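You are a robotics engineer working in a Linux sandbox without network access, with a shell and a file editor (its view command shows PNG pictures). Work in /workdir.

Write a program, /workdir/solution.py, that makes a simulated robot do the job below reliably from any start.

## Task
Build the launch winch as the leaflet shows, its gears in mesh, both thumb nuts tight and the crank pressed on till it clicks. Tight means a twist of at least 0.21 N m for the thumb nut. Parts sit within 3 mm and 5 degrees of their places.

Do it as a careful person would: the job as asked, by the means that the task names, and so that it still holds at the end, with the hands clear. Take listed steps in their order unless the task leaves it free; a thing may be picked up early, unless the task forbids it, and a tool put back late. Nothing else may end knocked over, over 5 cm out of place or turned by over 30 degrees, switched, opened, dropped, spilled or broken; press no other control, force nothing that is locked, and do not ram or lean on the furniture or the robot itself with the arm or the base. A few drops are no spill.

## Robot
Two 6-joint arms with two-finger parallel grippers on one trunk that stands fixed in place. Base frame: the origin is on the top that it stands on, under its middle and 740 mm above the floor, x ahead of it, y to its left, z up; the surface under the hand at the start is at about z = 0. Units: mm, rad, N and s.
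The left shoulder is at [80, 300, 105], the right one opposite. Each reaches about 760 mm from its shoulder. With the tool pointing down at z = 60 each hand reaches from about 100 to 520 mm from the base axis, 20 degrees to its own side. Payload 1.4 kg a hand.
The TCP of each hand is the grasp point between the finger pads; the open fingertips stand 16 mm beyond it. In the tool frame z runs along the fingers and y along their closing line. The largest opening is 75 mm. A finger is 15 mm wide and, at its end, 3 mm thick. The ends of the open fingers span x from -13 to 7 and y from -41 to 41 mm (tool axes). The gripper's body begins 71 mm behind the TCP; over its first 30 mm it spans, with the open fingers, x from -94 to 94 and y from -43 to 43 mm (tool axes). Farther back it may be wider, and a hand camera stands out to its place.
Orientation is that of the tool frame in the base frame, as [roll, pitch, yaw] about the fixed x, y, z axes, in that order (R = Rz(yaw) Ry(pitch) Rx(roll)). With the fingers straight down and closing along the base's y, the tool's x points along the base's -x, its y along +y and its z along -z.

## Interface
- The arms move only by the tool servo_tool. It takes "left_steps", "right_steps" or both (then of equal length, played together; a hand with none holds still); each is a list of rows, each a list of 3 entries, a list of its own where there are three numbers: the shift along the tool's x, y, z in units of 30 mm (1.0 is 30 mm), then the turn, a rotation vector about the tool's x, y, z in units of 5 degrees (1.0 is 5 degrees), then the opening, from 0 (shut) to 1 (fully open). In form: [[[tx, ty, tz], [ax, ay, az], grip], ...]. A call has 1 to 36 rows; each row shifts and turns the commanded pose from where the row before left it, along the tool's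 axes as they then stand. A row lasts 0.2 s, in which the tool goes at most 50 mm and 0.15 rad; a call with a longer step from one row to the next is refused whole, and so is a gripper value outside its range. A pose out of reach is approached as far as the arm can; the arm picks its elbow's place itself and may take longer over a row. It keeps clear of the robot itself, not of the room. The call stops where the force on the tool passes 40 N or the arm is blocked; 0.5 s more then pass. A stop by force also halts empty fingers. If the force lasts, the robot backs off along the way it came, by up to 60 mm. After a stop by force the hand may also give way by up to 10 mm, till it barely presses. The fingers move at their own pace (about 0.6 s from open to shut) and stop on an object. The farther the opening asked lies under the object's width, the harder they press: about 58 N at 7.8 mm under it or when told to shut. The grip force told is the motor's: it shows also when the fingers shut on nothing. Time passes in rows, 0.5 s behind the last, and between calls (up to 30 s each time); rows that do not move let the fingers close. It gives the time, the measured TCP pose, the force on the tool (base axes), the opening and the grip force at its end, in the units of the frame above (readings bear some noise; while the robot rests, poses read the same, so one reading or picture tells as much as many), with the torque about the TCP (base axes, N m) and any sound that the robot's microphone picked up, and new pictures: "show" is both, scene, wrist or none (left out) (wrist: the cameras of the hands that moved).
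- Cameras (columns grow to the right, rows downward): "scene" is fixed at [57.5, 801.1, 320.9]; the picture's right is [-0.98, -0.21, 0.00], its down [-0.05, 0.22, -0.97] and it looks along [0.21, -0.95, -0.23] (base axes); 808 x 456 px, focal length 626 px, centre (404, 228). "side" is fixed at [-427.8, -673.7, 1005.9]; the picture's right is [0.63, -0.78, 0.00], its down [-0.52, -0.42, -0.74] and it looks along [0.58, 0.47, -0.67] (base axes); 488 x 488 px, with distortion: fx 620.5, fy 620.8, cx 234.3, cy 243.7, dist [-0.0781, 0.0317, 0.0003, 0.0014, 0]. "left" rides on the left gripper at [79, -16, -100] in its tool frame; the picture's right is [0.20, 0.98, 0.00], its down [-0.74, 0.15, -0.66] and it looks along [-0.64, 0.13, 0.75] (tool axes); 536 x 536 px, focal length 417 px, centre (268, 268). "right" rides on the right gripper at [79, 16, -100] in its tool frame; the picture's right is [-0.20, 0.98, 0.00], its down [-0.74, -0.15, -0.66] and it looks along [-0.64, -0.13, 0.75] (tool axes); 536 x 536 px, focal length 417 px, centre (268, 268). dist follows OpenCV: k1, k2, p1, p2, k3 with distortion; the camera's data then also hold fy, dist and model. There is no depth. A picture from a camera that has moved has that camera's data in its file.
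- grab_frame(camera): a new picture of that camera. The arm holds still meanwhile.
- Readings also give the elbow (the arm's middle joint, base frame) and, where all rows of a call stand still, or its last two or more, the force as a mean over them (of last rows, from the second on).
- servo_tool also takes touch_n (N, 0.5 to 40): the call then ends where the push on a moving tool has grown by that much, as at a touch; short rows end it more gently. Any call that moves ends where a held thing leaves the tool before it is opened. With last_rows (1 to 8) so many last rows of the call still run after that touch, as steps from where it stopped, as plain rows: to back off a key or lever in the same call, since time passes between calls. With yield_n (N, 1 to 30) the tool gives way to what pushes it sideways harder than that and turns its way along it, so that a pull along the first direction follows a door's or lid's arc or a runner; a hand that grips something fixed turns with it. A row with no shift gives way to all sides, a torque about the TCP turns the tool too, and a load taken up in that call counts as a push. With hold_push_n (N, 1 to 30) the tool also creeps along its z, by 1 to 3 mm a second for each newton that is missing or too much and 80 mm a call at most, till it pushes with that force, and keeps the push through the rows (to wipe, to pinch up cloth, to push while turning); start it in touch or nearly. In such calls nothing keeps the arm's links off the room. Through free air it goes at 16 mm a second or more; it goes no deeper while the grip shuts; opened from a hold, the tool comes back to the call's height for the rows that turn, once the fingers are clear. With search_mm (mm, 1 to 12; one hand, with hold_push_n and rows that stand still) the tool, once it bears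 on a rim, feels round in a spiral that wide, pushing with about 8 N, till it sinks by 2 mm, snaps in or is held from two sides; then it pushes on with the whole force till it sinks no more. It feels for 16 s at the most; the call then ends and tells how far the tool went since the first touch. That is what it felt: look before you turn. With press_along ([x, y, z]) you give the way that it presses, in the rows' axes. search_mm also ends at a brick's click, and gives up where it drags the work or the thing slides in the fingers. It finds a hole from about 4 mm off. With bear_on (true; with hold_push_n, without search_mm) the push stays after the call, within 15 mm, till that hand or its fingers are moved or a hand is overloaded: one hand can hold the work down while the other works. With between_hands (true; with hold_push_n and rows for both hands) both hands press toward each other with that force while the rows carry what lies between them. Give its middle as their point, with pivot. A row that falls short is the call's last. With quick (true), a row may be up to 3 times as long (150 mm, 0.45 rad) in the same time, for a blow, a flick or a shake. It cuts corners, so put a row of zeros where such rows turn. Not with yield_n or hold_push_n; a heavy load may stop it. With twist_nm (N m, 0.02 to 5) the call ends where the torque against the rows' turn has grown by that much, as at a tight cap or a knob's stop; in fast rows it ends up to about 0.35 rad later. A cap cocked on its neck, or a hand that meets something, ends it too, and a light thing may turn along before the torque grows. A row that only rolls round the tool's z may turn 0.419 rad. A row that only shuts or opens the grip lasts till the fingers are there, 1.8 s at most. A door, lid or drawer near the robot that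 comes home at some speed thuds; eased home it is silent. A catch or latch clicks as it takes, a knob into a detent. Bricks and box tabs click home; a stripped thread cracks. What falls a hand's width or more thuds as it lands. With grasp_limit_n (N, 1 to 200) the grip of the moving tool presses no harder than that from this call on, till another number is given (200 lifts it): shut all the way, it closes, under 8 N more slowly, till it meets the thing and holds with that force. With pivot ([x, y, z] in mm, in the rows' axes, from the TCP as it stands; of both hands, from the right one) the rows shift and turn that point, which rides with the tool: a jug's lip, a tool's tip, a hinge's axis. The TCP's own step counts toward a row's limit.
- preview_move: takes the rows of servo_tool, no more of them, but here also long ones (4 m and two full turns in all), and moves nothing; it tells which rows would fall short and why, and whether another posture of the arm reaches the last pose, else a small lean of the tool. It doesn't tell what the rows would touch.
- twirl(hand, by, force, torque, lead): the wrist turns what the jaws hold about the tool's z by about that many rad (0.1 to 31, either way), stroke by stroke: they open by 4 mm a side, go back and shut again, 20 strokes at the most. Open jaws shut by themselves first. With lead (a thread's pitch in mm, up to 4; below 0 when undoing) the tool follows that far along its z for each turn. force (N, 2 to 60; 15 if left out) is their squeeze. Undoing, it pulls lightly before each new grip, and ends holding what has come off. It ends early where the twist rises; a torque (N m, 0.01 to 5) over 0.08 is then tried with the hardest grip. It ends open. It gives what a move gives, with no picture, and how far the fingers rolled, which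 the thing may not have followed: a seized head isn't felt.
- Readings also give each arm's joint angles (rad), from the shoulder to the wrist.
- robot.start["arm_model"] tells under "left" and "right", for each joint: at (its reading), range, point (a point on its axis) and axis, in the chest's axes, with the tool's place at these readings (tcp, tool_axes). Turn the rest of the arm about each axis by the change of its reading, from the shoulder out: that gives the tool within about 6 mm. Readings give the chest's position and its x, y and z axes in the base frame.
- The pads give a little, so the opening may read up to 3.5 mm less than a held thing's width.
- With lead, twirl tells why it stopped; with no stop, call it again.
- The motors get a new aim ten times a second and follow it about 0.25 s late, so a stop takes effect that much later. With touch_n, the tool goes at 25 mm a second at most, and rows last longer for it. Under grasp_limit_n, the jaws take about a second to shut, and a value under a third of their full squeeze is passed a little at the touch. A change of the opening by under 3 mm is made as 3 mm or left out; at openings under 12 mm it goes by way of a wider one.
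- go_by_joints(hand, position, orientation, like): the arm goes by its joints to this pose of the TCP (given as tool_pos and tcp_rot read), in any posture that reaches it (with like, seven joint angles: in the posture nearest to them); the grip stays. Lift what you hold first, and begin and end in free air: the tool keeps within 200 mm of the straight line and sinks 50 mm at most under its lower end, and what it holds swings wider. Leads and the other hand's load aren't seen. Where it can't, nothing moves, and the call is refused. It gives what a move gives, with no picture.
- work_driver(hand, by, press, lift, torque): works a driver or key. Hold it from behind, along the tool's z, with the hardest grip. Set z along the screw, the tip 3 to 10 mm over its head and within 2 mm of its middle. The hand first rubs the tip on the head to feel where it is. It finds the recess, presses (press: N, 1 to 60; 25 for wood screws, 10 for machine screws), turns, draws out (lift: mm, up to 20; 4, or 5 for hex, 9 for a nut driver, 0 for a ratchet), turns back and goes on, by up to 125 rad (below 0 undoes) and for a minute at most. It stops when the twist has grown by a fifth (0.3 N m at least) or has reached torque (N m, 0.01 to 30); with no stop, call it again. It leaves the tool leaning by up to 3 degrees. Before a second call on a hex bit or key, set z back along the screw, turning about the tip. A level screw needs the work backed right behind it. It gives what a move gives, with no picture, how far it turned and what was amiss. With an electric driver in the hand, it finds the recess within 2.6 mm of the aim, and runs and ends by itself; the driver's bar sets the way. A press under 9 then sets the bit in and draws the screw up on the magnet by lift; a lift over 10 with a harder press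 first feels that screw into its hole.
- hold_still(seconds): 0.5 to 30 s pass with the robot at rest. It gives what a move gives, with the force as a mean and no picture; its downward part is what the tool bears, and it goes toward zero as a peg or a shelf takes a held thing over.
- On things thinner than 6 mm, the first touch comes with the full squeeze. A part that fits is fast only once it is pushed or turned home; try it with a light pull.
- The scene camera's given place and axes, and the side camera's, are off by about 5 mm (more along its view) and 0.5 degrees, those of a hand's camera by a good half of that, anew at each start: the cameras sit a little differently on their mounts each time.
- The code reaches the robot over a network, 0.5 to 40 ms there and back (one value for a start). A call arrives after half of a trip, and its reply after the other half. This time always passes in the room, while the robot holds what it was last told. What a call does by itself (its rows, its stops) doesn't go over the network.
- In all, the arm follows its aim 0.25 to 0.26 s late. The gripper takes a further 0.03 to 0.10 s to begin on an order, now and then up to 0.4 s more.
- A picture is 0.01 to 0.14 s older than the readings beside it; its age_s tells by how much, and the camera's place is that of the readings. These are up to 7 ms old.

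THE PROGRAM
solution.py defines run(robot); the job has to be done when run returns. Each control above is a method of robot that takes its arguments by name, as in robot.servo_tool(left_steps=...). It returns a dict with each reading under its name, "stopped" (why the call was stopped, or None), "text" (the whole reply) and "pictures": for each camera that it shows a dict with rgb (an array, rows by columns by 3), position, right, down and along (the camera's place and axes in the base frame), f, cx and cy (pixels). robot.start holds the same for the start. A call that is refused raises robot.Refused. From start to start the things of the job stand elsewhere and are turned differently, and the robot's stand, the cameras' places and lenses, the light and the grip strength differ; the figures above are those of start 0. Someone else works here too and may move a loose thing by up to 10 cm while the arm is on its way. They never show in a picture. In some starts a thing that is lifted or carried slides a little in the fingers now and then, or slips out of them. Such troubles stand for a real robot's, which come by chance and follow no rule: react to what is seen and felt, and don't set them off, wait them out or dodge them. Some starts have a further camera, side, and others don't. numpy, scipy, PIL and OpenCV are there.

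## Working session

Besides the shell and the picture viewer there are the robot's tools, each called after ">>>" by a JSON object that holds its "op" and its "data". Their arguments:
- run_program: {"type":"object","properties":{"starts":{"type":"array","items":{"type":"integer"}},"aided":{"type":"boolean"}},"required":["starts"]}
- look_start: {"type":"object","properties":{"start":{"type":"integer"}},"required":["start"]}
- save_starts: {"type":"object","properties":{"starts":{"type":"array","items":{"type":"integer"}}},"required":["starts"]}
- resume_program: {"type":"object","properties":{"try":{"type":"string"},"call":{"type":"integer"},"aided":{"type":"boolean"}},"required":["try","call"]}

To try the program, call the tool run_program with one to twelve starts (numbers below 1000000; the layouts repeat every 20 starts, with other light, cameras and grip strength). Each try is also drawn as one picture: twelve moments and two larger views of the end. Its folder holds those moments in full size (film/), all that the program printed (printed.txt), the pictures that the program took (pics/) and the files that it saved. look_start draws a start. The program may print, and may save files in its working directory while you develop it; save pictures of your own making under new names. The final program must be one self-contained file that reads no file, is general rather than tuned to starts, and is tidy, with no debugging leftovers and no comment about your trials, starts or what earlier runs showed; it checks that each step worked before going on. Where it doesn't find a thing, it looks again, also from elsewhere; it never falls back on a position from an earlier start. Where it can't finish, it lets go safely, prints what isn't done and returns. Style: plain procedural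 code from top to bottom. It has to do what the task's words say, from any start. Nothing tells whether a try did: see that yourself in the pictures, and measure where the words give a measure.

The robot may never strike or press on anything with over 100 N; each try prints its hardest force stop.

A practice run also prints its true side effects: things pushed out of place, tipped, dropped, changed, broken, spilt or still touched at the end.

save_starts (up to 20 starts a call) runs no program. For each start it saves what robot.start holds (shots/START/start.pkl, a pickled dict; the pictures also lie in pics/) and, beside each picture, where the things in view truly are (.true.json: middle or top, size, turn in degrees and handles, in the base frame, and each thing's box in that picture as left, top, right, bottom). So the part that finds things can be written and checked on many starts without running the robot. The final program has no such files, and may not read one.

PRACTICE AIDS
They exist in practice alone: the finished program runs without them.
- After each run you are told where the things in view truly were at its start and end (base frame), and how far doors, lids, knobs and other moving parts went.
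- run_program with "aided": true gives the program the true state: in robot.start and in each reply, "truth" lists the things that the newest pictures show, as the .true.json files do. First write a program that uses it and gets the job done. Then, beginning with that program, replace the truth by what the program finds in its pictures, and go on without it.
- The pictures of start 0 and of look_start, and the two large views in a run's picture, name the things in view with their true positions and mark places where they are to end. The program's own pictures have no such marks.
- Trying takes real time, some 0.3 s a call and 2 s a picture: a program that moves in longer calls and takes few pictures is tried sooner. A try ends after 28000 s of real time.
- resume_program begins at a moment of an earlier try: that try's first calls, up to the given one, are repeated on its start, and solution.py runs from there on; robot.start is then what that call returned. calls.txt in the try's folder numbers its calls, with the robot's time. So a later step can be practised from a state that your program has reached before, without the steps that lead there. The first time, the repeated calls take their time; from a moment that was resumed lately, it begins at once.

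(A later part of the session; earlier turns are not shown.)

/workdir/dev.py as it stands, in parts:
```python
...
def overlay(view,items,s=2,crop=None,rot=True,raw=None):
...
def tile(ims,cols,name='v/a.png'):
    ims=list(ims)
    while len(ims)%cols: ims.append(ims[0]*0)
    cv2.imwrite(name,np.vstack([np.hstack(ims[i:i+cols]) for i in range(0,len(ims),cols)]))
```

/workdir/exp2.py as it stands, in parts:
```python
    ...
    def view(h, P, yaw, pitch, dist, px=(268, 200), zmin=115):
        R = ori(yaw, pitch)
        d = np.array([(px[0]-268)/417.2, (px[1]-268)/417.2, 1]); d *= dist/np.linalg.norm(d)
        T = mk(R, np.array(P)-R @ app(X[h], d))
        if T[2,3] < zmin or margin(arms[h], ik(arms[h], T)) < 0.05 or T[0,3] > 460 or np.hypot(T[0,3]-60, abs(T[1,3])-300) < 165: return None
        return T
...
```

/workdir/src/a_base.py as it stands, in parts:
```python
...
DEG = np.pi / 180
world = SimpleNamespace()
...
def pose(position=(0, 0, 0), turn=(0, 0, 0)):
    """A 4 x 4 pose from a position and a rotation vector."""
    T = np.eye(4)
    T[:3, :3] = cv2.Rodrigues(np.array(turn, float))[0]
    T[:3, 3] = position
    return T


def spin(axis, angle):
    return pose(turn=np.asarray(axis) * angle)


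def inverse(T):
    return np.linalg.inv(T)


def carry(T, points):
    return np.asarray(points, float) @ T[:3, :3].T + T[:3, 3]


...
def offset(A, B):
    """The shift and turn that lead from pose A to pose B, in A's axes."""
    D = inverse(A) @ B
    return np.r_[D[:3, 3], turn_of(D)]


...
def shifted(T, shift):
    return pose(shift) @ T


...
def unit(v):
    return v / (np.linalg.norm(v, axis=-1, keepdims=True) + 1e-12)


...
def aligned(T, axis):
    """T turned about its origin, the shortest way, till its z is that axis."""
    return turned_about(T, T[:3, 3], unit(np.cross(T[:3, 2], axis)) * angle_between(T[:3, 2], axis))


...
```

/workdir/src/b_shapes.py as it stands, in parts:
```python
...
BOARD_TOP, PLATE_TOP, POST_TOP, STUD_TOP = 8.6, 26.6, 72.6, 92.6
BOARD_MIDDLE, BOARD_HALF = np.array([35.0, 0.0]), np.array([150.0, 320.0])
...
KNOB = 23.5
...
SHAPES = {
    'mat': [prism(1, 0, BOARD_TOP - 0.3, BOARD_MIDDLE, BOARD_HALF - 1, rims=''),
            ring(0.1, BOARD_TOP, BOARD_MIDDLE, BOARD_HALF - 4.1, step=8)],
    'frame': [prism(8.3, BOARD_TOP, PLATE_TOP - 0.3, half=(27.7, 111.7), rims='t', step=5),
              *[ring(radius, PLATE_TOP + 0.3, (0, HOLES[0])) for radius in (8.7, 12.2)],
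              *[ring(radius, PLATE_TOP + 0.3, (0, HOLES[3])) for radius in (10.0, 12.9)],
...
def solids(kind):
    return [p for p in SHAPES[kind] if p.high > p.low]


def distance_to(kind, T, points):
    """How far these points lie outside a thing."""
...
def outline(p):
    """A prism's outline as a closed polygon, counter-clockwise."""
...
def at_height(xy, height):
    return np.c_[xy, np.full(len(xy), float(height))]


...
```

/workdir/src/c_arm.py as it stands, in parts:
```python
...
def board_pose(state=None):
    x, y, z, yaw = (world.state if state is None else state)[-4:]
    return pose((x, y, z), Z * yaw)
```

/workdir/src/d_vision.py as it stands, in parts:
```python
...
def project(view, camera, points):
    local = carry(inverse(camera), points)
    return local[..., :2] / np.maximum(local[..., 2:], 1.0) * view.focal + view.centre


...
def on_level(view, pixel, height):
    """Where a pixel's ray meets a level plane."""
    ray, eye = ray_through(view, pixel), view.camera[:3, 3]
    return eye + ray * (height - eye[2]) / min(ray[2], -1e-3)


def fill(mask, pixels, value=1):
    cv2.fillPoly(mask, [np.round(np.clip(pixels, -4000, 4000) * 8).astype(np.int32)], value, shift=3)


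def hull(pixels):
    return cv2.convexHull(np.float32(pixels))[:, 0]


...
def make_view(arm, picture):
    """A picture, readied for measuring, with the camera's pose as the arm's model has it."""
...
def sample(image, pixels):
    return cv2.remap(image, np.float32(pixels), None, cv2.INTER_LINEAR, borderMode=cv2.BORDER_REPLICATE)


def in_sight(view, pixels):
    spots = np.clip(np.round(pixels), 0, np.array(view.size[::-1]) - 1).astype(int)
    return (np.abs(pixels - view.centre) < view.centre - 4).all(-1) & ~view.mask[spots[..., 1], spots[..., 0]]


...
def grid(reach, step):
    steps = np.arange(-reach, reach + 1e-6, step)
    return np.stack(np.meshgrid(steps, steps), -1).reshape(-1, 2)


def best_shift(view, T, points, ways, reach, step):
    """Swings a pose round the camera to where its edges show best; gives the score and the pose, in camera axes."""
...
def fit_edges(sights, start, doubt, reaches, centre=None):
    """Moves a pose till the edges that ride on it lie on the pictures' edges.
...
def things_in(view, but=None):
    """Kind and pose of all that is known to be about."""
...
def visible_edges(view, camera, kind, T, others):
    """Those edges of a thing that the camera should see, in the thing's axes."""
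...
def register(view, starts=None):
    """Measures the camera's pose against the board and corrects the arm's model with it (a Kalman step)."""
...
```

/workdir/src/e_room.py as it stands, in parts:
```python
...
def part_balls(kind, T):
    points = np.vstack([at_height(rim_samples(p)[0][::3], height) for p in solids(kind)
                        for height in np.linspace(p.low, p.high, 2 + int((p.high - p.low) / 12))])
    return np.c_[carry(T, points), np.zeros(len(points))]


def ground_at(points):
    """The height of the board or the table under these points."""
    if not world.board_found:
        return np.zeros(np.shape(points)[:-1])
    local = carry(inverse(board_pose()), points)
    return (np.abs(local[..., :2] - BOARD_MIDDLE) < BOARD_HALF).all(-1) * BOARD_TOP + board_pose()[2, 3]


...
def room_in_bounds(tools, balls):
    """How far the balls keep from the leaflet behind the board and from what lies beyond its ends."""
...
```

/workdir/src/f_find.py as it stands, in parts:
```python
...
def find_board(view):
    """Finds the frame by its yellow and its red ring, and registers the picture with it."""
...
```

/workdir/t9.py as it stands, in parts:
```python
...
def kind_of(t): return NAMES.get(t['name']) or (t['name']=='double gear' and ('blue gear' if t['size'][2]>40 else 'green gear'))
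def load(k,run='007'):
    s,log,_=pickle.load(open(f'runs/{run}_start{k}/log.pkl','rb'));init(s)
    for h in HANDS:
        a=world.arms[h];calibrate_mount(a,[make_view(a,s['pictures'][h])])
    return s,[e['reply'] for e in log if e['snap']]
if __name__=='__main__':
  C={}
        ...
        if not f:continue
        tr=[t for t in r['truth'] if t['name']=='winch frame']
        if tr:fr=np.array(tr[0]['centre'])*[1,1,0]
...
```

View /workdir/v/a.png

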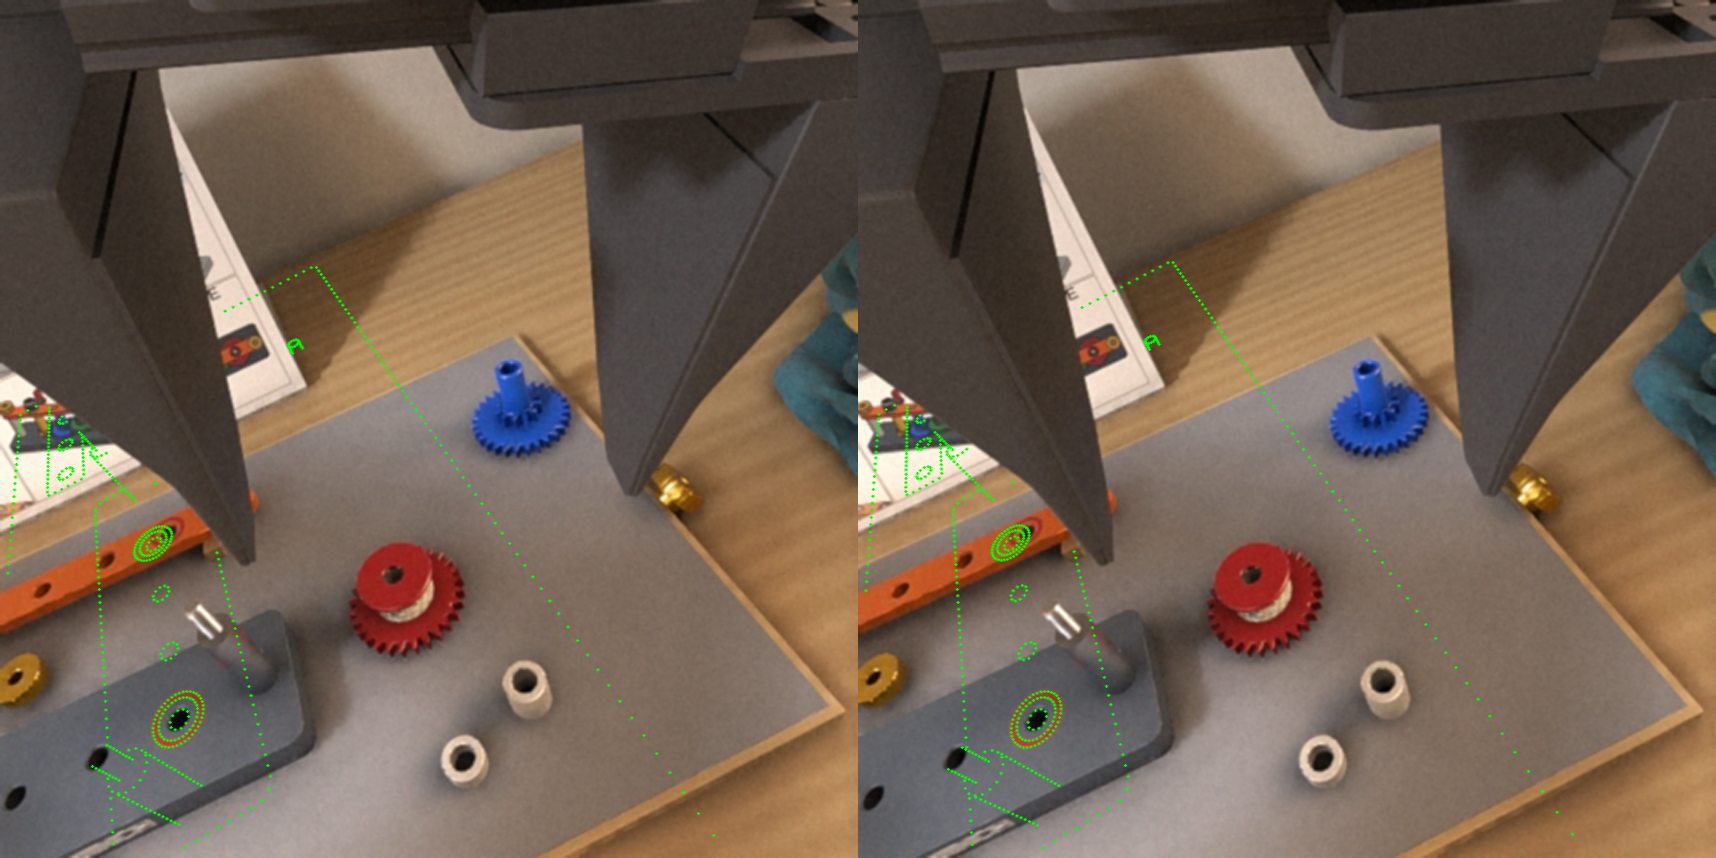

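```bash
cd /workdir && export OMP_NUM_THREADS=1 && cat > src/g_parts.py <<'E'
# ---------------------------------------------------------------- finding the parts

# The parts that a blob of each colour may belong to, and the blob's least and greatest area in square mm.
BLOBS = {'blue': (('blue gear',), 500, 4500), 'green': (('green gear',), 500, 4500),
         'red': (('drum', 'crank'), 50, 4500), 'yellow': (('nut', 'pinion'), 150, 2600),
         'white': (('short spacer', 'tall spacer'), 60, 750), 'orange': (('bridge',), 1200, 9000)}
# The tilts, in degrees, at which a part may lie other than upright.
TILTS = {'axle': (90,), 'pinion': (98,), 'short spacer': (90, 30), 'tall spacer': (90, 30), 'blue gear': (15, 121, 180),
         'green gear': (15, 128, 180), 'drum': (15, 120, 180), 'nut': (18, 48, 90, 180), 'bridge': (180,), 'crank': ()}


def balance_white(view):
    """Takes the mat's colour in a registered picture as this camera's grey."""
    spots = carry(board_pose(), at_height(grid(1, 0.04) * (BOARD_HALF - 12) + BOARD_MIDDLE, BOARD_TOP))
    pixels = project(view, view.camera, spots)
    pixels = pixels[in_sight(view, pixels) & (distance_to('frame', board_pose(), spots) > 25)]
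    if len(pixels) > 80:
        view.arm.grey = np.median(np.log(sample(view.rgb, pixels[None])[0] + 8), axis=0)


def paints(view):
    """Which pixels have each of the parts' colours."""
    red, green, blue = np.moveaxis(np.log(view.rgb + 8) - view.arm.grey, 2, 0)
    warm, lime = red - green, green - blue
    around = cv2.medianBlur(np.uint8(view.rgb[::4, ::4, 2]), 23)
    light = np.log(view.rgb[..., 2] + 8) - np.log(cv2.resize(around, view.size[::-1]) + 8.0)
    masks = dict(blue=(warm < -0.3) & (lime < -0.35), green=(warm < -0.35) & (lime > 0.18),
                 red=(warm > 0.65) & (lime < 0.4), orange=(warm > 0.45) & (lime > 0.55),
                 yellow=(warm < 0.5) & (warm > -0.1) & (lime > 0.68),
                 white=(light > 0.2) & (np.abs(warm) < 0.13) & (np.abs(lime) < 0.2),
                 black=(green < -0.75) & (np.abs(warm) < 0.3) & (np.abs(lime) < 0.35))
    return {colour: mask & ~view.mask for colour, mask in masks.items()}


def silhouette(view, kind, T, pieces=slice(None)):
    mask = np.zeros(view.size, np.uint8)
    for p in solids(kind)[pieces]:
        points = carry(T, np.vstack([at_height(outline(p)[::2], height) for height in (p.low, p.high)]))
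        if carry(inverse(view.camera), points)[:, 2].min() > 10:
            fill(mask, hull(project(view, view.camera, points)))
    return mask > 0


def grown(mask, by):
    return cv2.dilate(np.uint8(mask), np.ones((2 * by + 1, 2 * by + 1), np.uint8)) > 0


def colour_match(view, kind, T, blocked):
    """The share of a part's outline that has its colour, less the share of its surroundings that has it."""
    colour = next((colour for colour, blob in BLOBS.items() if kind in blob[0]), None)
    if colour is None:
        return 1.0
    shape = silhouette(view, kind, T)
    paint = view.paints[colour] | (view.paints['black'] & shape & (kind == 'crank'))
    halo = grown(shape, 5) & ~grown(shape, 2)
    inside, outside = ((paint & area & ~blocked).sum() / max((area & ~blocked).sum(), 20) for area in (shape, halo))
    return inside - 2 * outside


def middle_of(kind):
    return np.array([0, 0, max(p.high for p in solids(kind)) / 2])


def laid(view, kind, T):
    """The pose slid along the line of sight till the part rests on the ground."""
    ray = unit(carry(T, middle_of(kind)) - view.camera[:3, 3])
    points = part_balls(kind, T)[:, :3]
    slides = np.arange(-80.0, 120.0, 4.0)
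    for fine in (0, 1):
        moved = points + slides[:, None, None] * ray
        first = slides[np.argmax((moved[..., 2] - ground_at(moved)).min(1) < 0.5)]
        slides = first + np.arange(-4.0, 0.1, 0.25)
    return shifted(T, first * ray)


def rests(kind):
    """The ways in which a part may lie, the likeliest lot first."""
    headings = [spin(Z, yaw) for yaw in np.arange(0, 360, 15 if kind in ('crank', 'bridge', 'pinion', 'axle') else 30) * DEG]
    if kind == 'crank':
        return [[turn @ spin(Y, 12 * DEG) @ spin(X, roll * DEG) for turn in headings for roll in (90, -90)], headings,
                [turn @ spin(Y, -40 * DEG) @ spin(X, np.pi) for turn in headings]]
    return [headings if kind == 'bridge' else [np.eye(4)],
            [turn @ spin(Y, tilt * DEG) for tilt in TILTS[kind] for turn in (headings if tilt < 180 or kind == 'bridge' else headings[:1])]]


def in_own_axes(T, spread):
    """The covariance, in a pose's own axes, for shifts and turns of this spread along the base's."""
    R = np.kron(np.eye(2), T[:3, :3])
    return R.T @ np.diag(np.square(spread)) @ R


def teeth_of(kind):
    return [p.teeth for p in SHAPES[kind] if p.teeth]


def matched(view, kind, poses, others, reach):
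    """These poses, each shifted to where its edges show best, with their scores; the best first."""
    trials = []
    for T in poses:
        points, ways = visible_edges(view, view.camera, kind, T, others)
        if len(points) > 12:
            score, moved = best_shift(view, inverse(view.camera) @ T, points, ways, reach, max(1.0, reach / 6))
            trials.append((score, shifted(T, carry(view.camera @ moved, middle_of(kind)) - carry(T, middle_of(kind)))))
    return sorted(trials, key=lambda trial: -trial[0])


def fit_part(view, kind, T, doubt, others, centre=None):
    """Fits a part's edges, trying each way that its teeth may stand. Gives its pose and the share of edges found."""
    def sights(at):
        return [(view, view.camera, *visible_edges(view, view.camera, kind, at, others))]

    teeth = teeth_of(kind)
    rounds = [np.arange(-2, 3) / 5 / teeth[0], np.arange(7) / 28][:len(teeth)] or [np.zeros(1)]
    centre, found = T if centre is None else centre, 0.0
    for turns, reach, reaches in zip(rounds, (2, 0), ((4, 3, 2, 2), (2, 2))):
        trials = matched(view, kind, [T @ spin(Z, 2 * np.pi * turn) for turn in turns], others, reach)
        if trials:
            turn = spin(Z, offset(centre, trials[0][1])[5]) if teeth else np.eye(4)
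            R = np.kron(np.eye(2), turn[:3, :3])
            centre, doubt = centre @ turn, R.T @ doubt @ R
            T, _, found = fit_edges(sights, trials[0][1], doubt, reaches, centre)
    return T, found


def fit_lying(view, kind, poses, others, blocked, reach):
    """The best of these guesses for a part on the ground, fitted: its merit, kind and pose."""
    best = 0.0, kind, None
    for _, T in matched(view, kind, poses, others, reach)[:3]:
        for _ in range(1 if abs(T[2, 2]) > 0.999 else 2):
            tilt = 0.3 * DEG if abs(T[2, 2]) > 0.999 else 8 * DEG
            T = laid(view, kind, aligned(T, np.sign(T[2, 2]) * Z) if abs(T[2, 2]) > 0.999 else T)
            T, found = fit_part(view, kind, T, in_own_axes(T, (4, 4, 1.5, tilt, tilt, 8 * DEG)), others)
        merit = found + 0.5 * min(colour_match(view, kind, T, blocked) - 0.7, 0) - 0.05 * (tilt > DEG)
        best = max(best, (merit, kind, T), key=lambda fit: fit[0])
    return best


def guesses_at(view, kind, turns, pixel):
    """A part in each of these orientations, on the ground where its colour lies at this pixel."""
    anchor = np.array([KNOB, 0, 29]) if kind == 'crank' else middle_of(kind) * (0.6 if teeth_of(kind) else 1)
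    poses = []
    for turn in turns:
        spot = on_level(view, pixel, BOARD_TOP + carry(turn, anchor)[2] - part_balls(kind, turn)[:, 2].min())
        poses.append(laid(view, kind, pose(spot) @ turn @ pose(-anchor)))
    return poses


def loose_parts():
    return [part for part in world.parts if part.state == 'loose']


def find_parts(view):
    """The loose parts that a picture shows: merit, kind and pose of each."""
    view.paints = paints(view)
    fixed = [(kind, T) for kind, T in things_in(view) if not any(T is part.pose for part in loose_parts())]
    blocked, finds = view.mask.copy(), []
    for kind, T in fixed[1:]:
        blocked |= grown(silhouette(view, kind, T), 3)
    rings = grown(silhouette(view, 'frame', board_pose(), slice(0, 1)), 0)
    for colour, (kinds, least, most) in BLOBS.items():
        paint = cv2.morphologyEx(np.uint8(view.paints[colour] & ~blocked), cv2.MORPH_CLOSE, np.ones((5, 5), np.uint8))
        count, labels, stats, centres = cv2.connectedComponentsWithStats(paint)
        for label in range(1, count):
            pixel, blob = centres[label], labels == label
            spot = on_level(view, pixel, 20)
            away = spot - view.camera[:3, 3]
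            scale = view.focal / (away @ view.camera[:3, 2])
            area = stats[label, cv2.CC_STAT_AREA] / scale ** 2 * (unit(away) @ view.camera[:3, 2])
            if not least < area < most or np.linalg.norm(away) > 450 or stats[label, cv2.CC_STAT_AREA] < 40:
                continue
            if room_in_bounds(np.eye(4)[None], np.r_[spot, 0][None])[0] < -25:
                continue
            if any((silhouette(view, kind, T) & blob).sum() > 0.6 * blob.sum() for _, kind, T in finds):
                continue
            others = [(part.kind, part.pose) for part in loose_parts() if part.pose is not None and part.kind not in kinds]
            others = fixed + [(kind, T) for kind, T in others if np.linalg.norm(T[:3, 3] - spot) < 200]
            known = [part.pose for part in loose_parts() if part.kind in kinds and part.pose is not None
                     and (silhouette(view, part.kind, part.pose) & blob).any()]
            whole = not (grown(blob, 2) & view.mask).any() and not blob[[0, -1]].any() and not blob[:, [0, -1]].any()
            best = 0.0, None, None
            for lot in range(-1, 3 if whole else 1):
                for kind in kinds:
                    if lot < 0:
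                        poses = [part.pose for part in loose_parts() if part.kind == kind and any(part.pose is T for T in known)]
                    else:
                        poses = guesses_at(view, kind, sum(rests(kind)[lot:lot + 1], []), pixel)
                    best = max(best, fit_lying(view, kind, poses, others, blocked, 6 * scale), key=lambda fit: fit[0])
                if best[0] > 0.8 and (lot >= 0 or colour != 'white'):
                    break
            finds.append((*best, colour, area, whole, pixel) if 0 else best) if best[1] and best[2] is not None else None
    return finds
E
mv src/g_search.py src/h_search.py
cat > t11.py <<'E'
from t9 import *
import dev
def truths(R):
    D={}
    for r in R:
        for t in r['truth']:D[(t['name'],tuple(t['centre']))]=t
    return list(D.values())
if __name__=='__main__':
  for k in map(int,sys.argv[1:]):
    s,R=load(k);TT=truths(R);fr=np.array([t for t in TT if t['name']=='winch frame'][0]['centre'])*[1,1,0]
    for a in world.arms.values():a.grey=None
    ims=[]
    for i,r in enumerate(R):
        world.reply=r;h=list(r['pictures'])[0];v=make_view(world.arms[h],r['pictures'][h]);t=time.time()
        f=world.board_found and register(v) or 2*find_board(v)
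        if f:balance_white(v)
        if v.arm.grey is None:continue
        F=find_parts(v);out=[]
        for m,kd,T in F:
            c=carry(inverse(board_pose())@T,middle_of(kd))+fr
            tt=min([t for t in TT if kind_of(t)],key=lambda t:np.linalg.norm(t['centre']-c));d=np.linalg.norm(tt['centre']-c)
            ok=kind_of(tt)==kd and d<22
            out.append('%s%s %.2f d%.0f t%.0f/%d'%('' if ok else '!!',kd[:7],m,d,np.arccos(T[2,2])/DEG,tt['tilt']))
        print(k,i,h[0],'%.2f %.1fs'%(f,time.time()-t),' | '.join(out))
        if F:
            im=overlay(v,[(kd,T) for m,kd,T in F if m>.3],s=1.0);cv2.putText(im,str(i),(5,20),0,.7,(0,0,255),2);ims.append(im)
    tile(ims,4,f'v/d{k}.png')
E
(python3 t11.py 2 6 10 > /tmp/o1 2>&1 &  python3 t11.py 11 15 16 > /tmp/o2 2>&1; wait; cat /tmp/o1 /tmp/o2 | cut -c1-330)
```

```text
Traceback (most recent call last):
  File "/workdir/t11.py", line 18, in <module>
    F=find_parts(v);out=[]
  File "/workdir/src/g_parts.py", line 187, in find_parts
    best = max(best, fit_lying(view, kind, poses, others, blocked, 6 * scale), key=lambda fit: fit[0])
                     ~~~~~~~~~^^^^^^^^^^^^^^^^^^^^^^^^^^^^^^^^^^^^^^^^^^^^^^^
  File "/workdir/src/g_parts.py", line 132, in fit_lying
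    T, found = fit_part(view, kind, T, in_own_axes(T, (4, 4, 1.5, tilt, tilt, 8 * DEG)), others)
               ~~~~~~~~^^^^^^^^^^^^^^^^^^^^^^^^^^^^^^^^^^^^^^^^^^^^^^^^^^^^^^^^^^^^^^^^^^^^^^^^^
  File "/workdir/src/g_parts.py", line 113, in fit_part
    rounds = [np.arange(-2, 3) / 5 / teeth[0], np.arange(7) / 28][:len(teeth)] or [np.zeros(1)]
                                     ~~~~~^^^
IndexError: list index out of range
Traceback (most recent call last):
  File "/workdir/t11.py", line 18, in <module>
    F=find_parts(v);out=[]
  File "/workdir/src/g_parts.py", line 187, in find_parts
    best = max(best, fit_lying(view, kind, poses, others, blocked, 6 * scale), key=lambda fit: fit[0])
                     ~~~~~~~~~^^^^^^^^^^^^^^^^^^^^^^^^^^^^^^^^^^^^^^^^^^^^^^^
  File "/workdir/src/g_parts.py", line 132, in fit_lying
    T, found = fit_part(view, kind, T, in_own_axes(T, (4, 4, 1.5, tilt, tilt, 8 * DEG)), others)
               ~~~~~~~~^^^^^^^^^^^^^^^^^^^^^^^^^^^^^^^^^^^^^^^^^^^^^^^^^^^^^^^^^^^^^^^^^^^^^^^^^
  File "/workdir/src/g_parts.py", line 113, in fit_part
    rounds = [np.arange(-2, 3) / 5 / teeth[0], np.arange(7) / 28][:len(teeth)] or [np.zeros(1)]
                                     ~~~~~^^^
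IndexError: list index out of range
```

```bash
cd /workdir && export OMP_NUM_THREADS=1 && python3 - <<'E'
s=open('src/g_parts.py').read()
s=s.replace("rounds = [np.arange(-2, 3) / 5 / teeth[0], np.arange(7) / 28][:len(teeth)] or [np.zeros(1)]","rounds = [np.arange(-2, 3) / 5 / teeth[0], np.arange(7) / 28][:len(teeth)] if teeth else [np.zeros(1)]")
s=s.replace("            finds.append((*best, colour, area, whole, pixel) if 0 else best) if best[1] and best[2] is not None else None\n","            if best[0] > 0.3:\n                finds.append(best)\n")
open('src/g_parts.py','w').write(s)
E
(python3 t11.py 2 6 10 > /tmp/o1 2>&1 &  python3 t11.py 11 15 16 > /tmp/o2 2>&1; wait; cat /tmp/o1 /tmp/o2 | grep -v 's $' | cut -c1-330)
```

```text
2 0 r 2.00 3.0s crank 0.81 d9 t93/91 | !!nut 0.42 d55 t0/0 | nut 0.94 d1 t0/0 | !!bridge 0.60 d40 t0/0
2 2 l 0.74 2.0s pinion 0.78 d4 t0/0
2 3 r 0.85 1.7s !!crank 0.31 d159 t89/0 | drum 0.87 d3 t0/0 | short s 0.66 d2 t0/0 | !!bridge 0.48 d42 t0/0
2 5 r 0.81 1.0s blue ge 0.89 d1 t0/0 | short s 0.73 d2 t23/0 | !!short s 0.76 d7 t0/0
2 6 l 0.00 2.9s !!nut 0.36 d58 t0/0 | nut 0.67 d14 t180/0 | !!bridge 0.31 d51 t0/0
2 8 r 0.83 0.5s pinion 0.93 d1 t0/0
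2 11 r 0.56 1.0s blue ge 0.94 d2 t0/0 | drum 0.89 d3 t0/0 | nut 0.89 d1 t0/0 | short s 0.81 d1 t0/0 | !!tall sp 0.39 d20 t87/0
6 1 r 2.00 2.0s !!crank 0.50 d4 t92/0 | nut 0.87 d0 t0/0 | !!short s 0.51 d103 t29/0 | short s 0.84 d1 t0/0 | !!short s 0.63 d14 t0/0
6 2 l 0.96 2.6s green g 0.86 d1 t0/0 | !!crank 0.56 d43 t90/91 | nut 0.77 d1 t0/0 | !!nut 0.45 d57 t47/0 | !!nut 0.39 d75 t18/0 | !!tall sp 0.33 d23 t83/0 | !!bridge 0.34 d59 t0/0
6 3 r 0.00 1.2s nut 0.79 d9 t56/56
6 4 r 0.88 1.8s !!short s 0.48 d233 t83/0 | !!short s 0.39 d216 t109/0 | !!short s 0.38 d194 t95/0 | !!tall sp 0.46 d112 t0/0 | tall sp 0.80 d1 t0/0
6 5 r 1.00 1.6s blue ge 0.97 d2 t0/0 | !!bridge 0.49 d44 t0/0
6 6 l 0.82 0.1s green g 0.91 d1 t0/0
6 8 l 0.70 0.2s nut 0.75 d11 t0/56 | short s 0.89 d1 t0/0 | tall sp 0.91 d0 t0/0
6 9 l 0.73 0.5s nut 0.87 d2 t54/56
6 11 l 0.98 1.7s green g 0.90 d2 t0/0 | crank 0.83 d10 t92/91 | !!nut 0.32 d54 t92/0 | !!bridge 0.55 d33 t0/0
6 12 r 0.86 0.8s !!short s 0.41 d118 t39/0
10 0 r 2.00 4.4s crank 0.74 d9 t95/91 | drum 0.89 d2 t0/0 | !!nut 0.45 d94 t10/91 | !!nut 0.51 d51 t0/0 | nut 0.77 d1 t0/0 | !!short s 0.38 d18 t94/0 | bridge 0.80 d10 t0/0
10 1 l 0.86 0.9s green g 0.92 d2 t0/0 | !!short s 0.40 d30 t89/0 | !!short s 0.61 d35 t0/0 | !!short s 0.64 d47 t0/0
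10 2 r 0.85 1.6s blue ge 0.79 d2 t0/0 | drum 0.90 d2 t0/0 | nut 0.76 d7 t15/14 | !!tall sp 0.42 d40 t50/14
10 3 r 0.83 1.0s !!tall sp 0.44 d175 t86/0 | !!tall sp 0.57 d40 t90/0
10 5 r 0.82 0.4s blue ge 0.85 d2 t0/0 | nut 0.78 d2 t0/14 | tall sp 0.75 d1 t0/0
10 6 r 0.90 2.8s drum 0.87 d3 t0/0 | short s 0.78 d2 t0/0 | tall sp 0.74 d2 t0/0 | !!short s 0.39 d42 t35/14 | !!short s 0.35 d39 t36/0 | !!bridge 0.54 d42 t0/0
10 7 r 0.87 2.9s green g 0.81 d1 t0/0 | crank 0.70 d9 t93/91 | !!nut 0.48 d93 t6/91 | !!nut 0.42 d54 t0/0 | nut 0.74 d1 t0/0 | !!short s 0.43 d130 t99/0 | !!bridge 0.52 d30 t0/0
10 9 l 0.94 0.6s !!crank 0.85 d42 t95/91 | nut 0.96 d1 t0/0
10 10 l 0.94 4.3s !!crank 0.30 d63 t0/0 | !!crank 0.81 d47 t89/0 | !!crank 0.48 d24 t93/0 | !!nut 0.49 d95 t18/91 | !!short s 0.37 d35 t0/0 | !!short s 0.32 d50 t84/0 | short s 0.76 d3 t0/0 | !!short s 0.33 d11 t0/0 | !!tall sp 0.38 d20 t93/0 | !!bridge 0.64 d56 t0/0
10 12 r 0.82 2.2s blue ge 0.77 d1 t0/0 | drum 0.32 d4 t0/0 | nut 0.76 d5 t15/14 | short s 0.76 d1 t0/0 | tall sp 0.81 d1 t0/0 | !!short s 0.41 d48 t55/0
11 0 r 2.00 4.5s drum 0.87 d3 t0/0 | nut 0.94 d1 t0/0 | !!nut 0.42 d53 t41/0 | nut 0.97 d1 t0/0 | short s 0.79 d2 t0/0 | !!short s 0.62 d115 t33/0 | tall sp 0.77 d1 t0/0 | !!bridge 0.54 d68 t0/0
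11 1 r 0.88 3.5s crank 0.74 d10 t92/91 | pinion 0.87 d3 t0/0 | nut 0.95 d1 t0/0 | !!nut 0.38 d60 t0/0 | !!tall sp 0.44 d50 t0/0 | !!tall sp 0.55 d70 t0/0 | !!bridge 0.56 d36 t0/0
11 2 l 0.83 1.0s green g 0.80 d1 t0/0 | !!tall sp 0.70 d138 t0/91 | !!short s 0.32 d30 t82/0 | !!short s 0.53 d34 t89/0
11 3 r 0.87 1.5s blue ge 0.87 d0 t17/17 | drum 0.92 d3 t0/0 | nut 0.85 d1 t0/0 | short s 0.84 d1 t0/0 | !!short s 0.80 d4 t22/0
11 4 r 0.87 2.8s !!crank 0.67 d41 t94/91 | nut 0.89 d2 t0/0 | !!nut 0.36 d55 t25/0 | !!bridge 0.80 d42 t180/0
11 5 r 0.92 1.8s !!crank 0.35 d118 t144/0 | !!short s 0.53 d244 t104/0 | short s 0.70 d2 t0/0
11 7 r 0.87 1.0s nut 0.83 d1 t0/0 | !!short s 0.31 d37 t90/0 | !!short s 0.56 d20 t91/0 | !!tall sp 0.39 d63 t90/0
11 8 l 0.74 2.9s drum 0.61 d3 t0/0 | nut 0.77 d2 t0/0 | short s 0.55 d2 t0/0
11 9 r 0.84 0.7s blue ge 0.47 d2 t0/17 | drum 0.92 d3 t0/0
11 10 l 1.00 0.3s !!short s 0.43 d97 t47/0
11 12 r 0.00 3.2s pinion 0.56 d13 t0/0 | !!short s 0.47 d56 t85/0 | !!tall sp 0.35 d95 t99/0 | !!short s 0.41 d64 t35/0 | !!short s 0.49 d178 t88/0
15 0 r 2.00 2.5s nut 0.98 d1 t0/0 | !!short s 0.42 d11 t0/0 | !!bridge 0.52 d38 t0/0
15 1 l 0.83 1.4s green g 0.92 d1 t0/0 | crank 0.89 d10 t0/0 | nut 0.92 d1 t0/0 | !!short s 0.32 d40 t42/0
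15 2 r 0.82 2.4s blue ge 0.64 d1 t20/19 | drum 0.91 d3 t0/0 | nut 0.87 d2 t0/0 | tall sp 0.77 d2 t0/0 | short s 0.71 d2 t0/0 | !!short s 0.31 d65 t52/19 | !!short s 0.36 d32 t42/0
15 3 r 0.85 1.1s pinion 0.61 d7 t0/0 | !!tall sp 0.55 d190 t97/0 | !!tall sp 0.56 d199 t86/0 | !!short s 0.30 d167 t82/0
15 5 r 0.94 0.4s nut 0.93 d1 t0/0 | short s 0.71 d2 t0/0
15 6 l 0.81 2.3s green g 0.51 d4 t0/0 | !!crank 0.35 d95 t87/0 | crank 0.50 d14 t92/0 | nut 0.86 d1 t0/0 | !!nut 0.34 d57 t48/0 | !!tall sp 0.47 d37 t90/0 | bridge 0.55 d13 t0/0
15 7 l 0.97 2.0s !!crank 0.31 d131 t92/0 | !!short s 0.52 d152 t0/0 | !!short s 0.40 d156 t25/0 | !!short s 0.69 d15 t0/0 | short s 0.70 d2 t0/0
15 8 r 0.89 1.9s green g 0.80 d2 t0/0 | pinion 0.72 d3 t0/0 | !!nut 0.51 d55 t0/0 | !!short s 0.37 d162 t81/0 | !!short s 0.67 d57 t92/0
15 12 r 0.79 1.9s blue ge 0.38 d4 t0/19 | drum 0.90 d3 t0/0 | nut 0.86 d2 t0/0 | short s 0.84 d2 t0/0 | !!tall sp 0.34 d57 t47/0 | !!bridge 0.55 d40 t0/0
16 0 r 2.00 2.9s blue ge 0.85 d2 t0/0 | drum 0.88 d2 t0/0 | nut 0.85 d1 t0/0 | !!short s 0.55 d108 t23/0 | short s 0.80 d1 t0/0 | tall sp 0.74 d1 t0/0 | !!bridge 0.49 d42 t0/0
16 1 l 0.87 1.0s green g 0.86 d2 t0/0 | crank 0.64 d11 t92/91 | !!tall sp 0.41 d29 t0/0 | !!tall sp 0.35 d27 t0/0
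16 2 r 0.91 0.7s blue ge 0.92 d2 t0/0 | drum 0.94 d3 t0/0 | !!short s 0.81 d6 t0/0 | !!short s 0.40 d105 t44/0
16 3 r 0.86 0.8s !!short s 0.66 d288 t102/0 | !!tall sp 0.45 d293 t92/0 | !!tall sp 0.34 d259 t84/0
16 4 l 0.81 0.4s green g 0.86 d2 t0/0 | pinion 0.87 d3 t0/0
16 5 r 1.00 0.5s nut 0.89 d2 t19/0
16 6 r 0.95 3.8s drum 0.86 d2 t0/0 | !!crank 0.30 d89 t139/91 | !!crank 0.30 d80 t92/0 | !!nut 0.38 d53 t48/0 | nut 0.98 d1 t0/0 | !!tall sp 0.36 d84 t0/0 | !!bridge 0.62 d24 t180/0
16 7 r 0.86 1.7s nut 0.86 d0 t0/0 | !!nut 0.45 d46 t51/91 | !!tall sp 0.58 d47 t90/0 | !!tall sp 0.41 d55 t0/0 | !!short s 0.62 d40 t37/0 | !!bridge 0.80 d58 t0/91
16 9 l 0.00 1.6s nut 0.70 d18 t0/0 | short s 0.75 d9 t0/0 | !!short s 0.34 d211 t91/0
16 11 l 0.92 0.3s !!tall sp 0.46 d138 t48/0
16 12 r 0.85 0.7s blue ge 0.91 d1 t0/0 | drum 0.90 d3 t0/0
```

```bash
cd /workdir && export OMP_NUM_THREADS=1 && cat > /tmp/a.py <<'E'
import sys;sys.path.insert(0,'/workdir')
from t11 import *
ims=[]
for k in (2,6,10,11,15,16):
    s,R=load(k);TT=truths(R);fr=np.array([t for t in TT if t['name']=='winch frame'][0]['centre'])*[1,1,0]
    for a in world.arms.values():a.grey=None
    n=0
    for i,r in enumerate(R):
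        world.reply=r;h=list(r['pictures'])[0];v=make_view(world.arms[h],r['pictures'][h])
        f=world.board_found and register(v) or 2*find_board(v)
        if not f:continue
        balance_white(v)
        if v.arm.grey is None:continue
        P=paints(v)
        for t in TT:
            if 'spacer' in t['name'] or 'crank' in t['name']:
                c=carry(board_pose(),np.array(t['centre'])-fr);px=project(v,v.camera,c);d=np.linalg.norm(c-v.camera[:3,3])
                if d<400 and in_sight(v,px[None])[0] and n<8:
                    n+=1;w=int(28*417/d)*2
                    a=cv2.getRectSubPix(r['pictures'][h]['rgb'][:,:,::-1].copy(),(w,w),tuple(px))
                    m=np.zeros((536,536,3),np.uint8);m[P['white']]=255;m[P['black']]=(128,0,0);m[P['red']]=(0,0,255)
                    b=cv2.getRectSubPix(m,(w,w),tuple(px))
                    im=np.hstack([cv2.resize(x[::-1,::-1],(110,110),interpolation=cv2.INTER_CUBIC) for x in (a,b)])
                    cv2.putText(im,'%d.%d %s'%(k,i,t['name'][:2]),(2,12),0,.4,(0,255,0),1);ims.append(im)
tile(ims,8)
E
python3 /tmp/a.py
```

```text
(no output)
```

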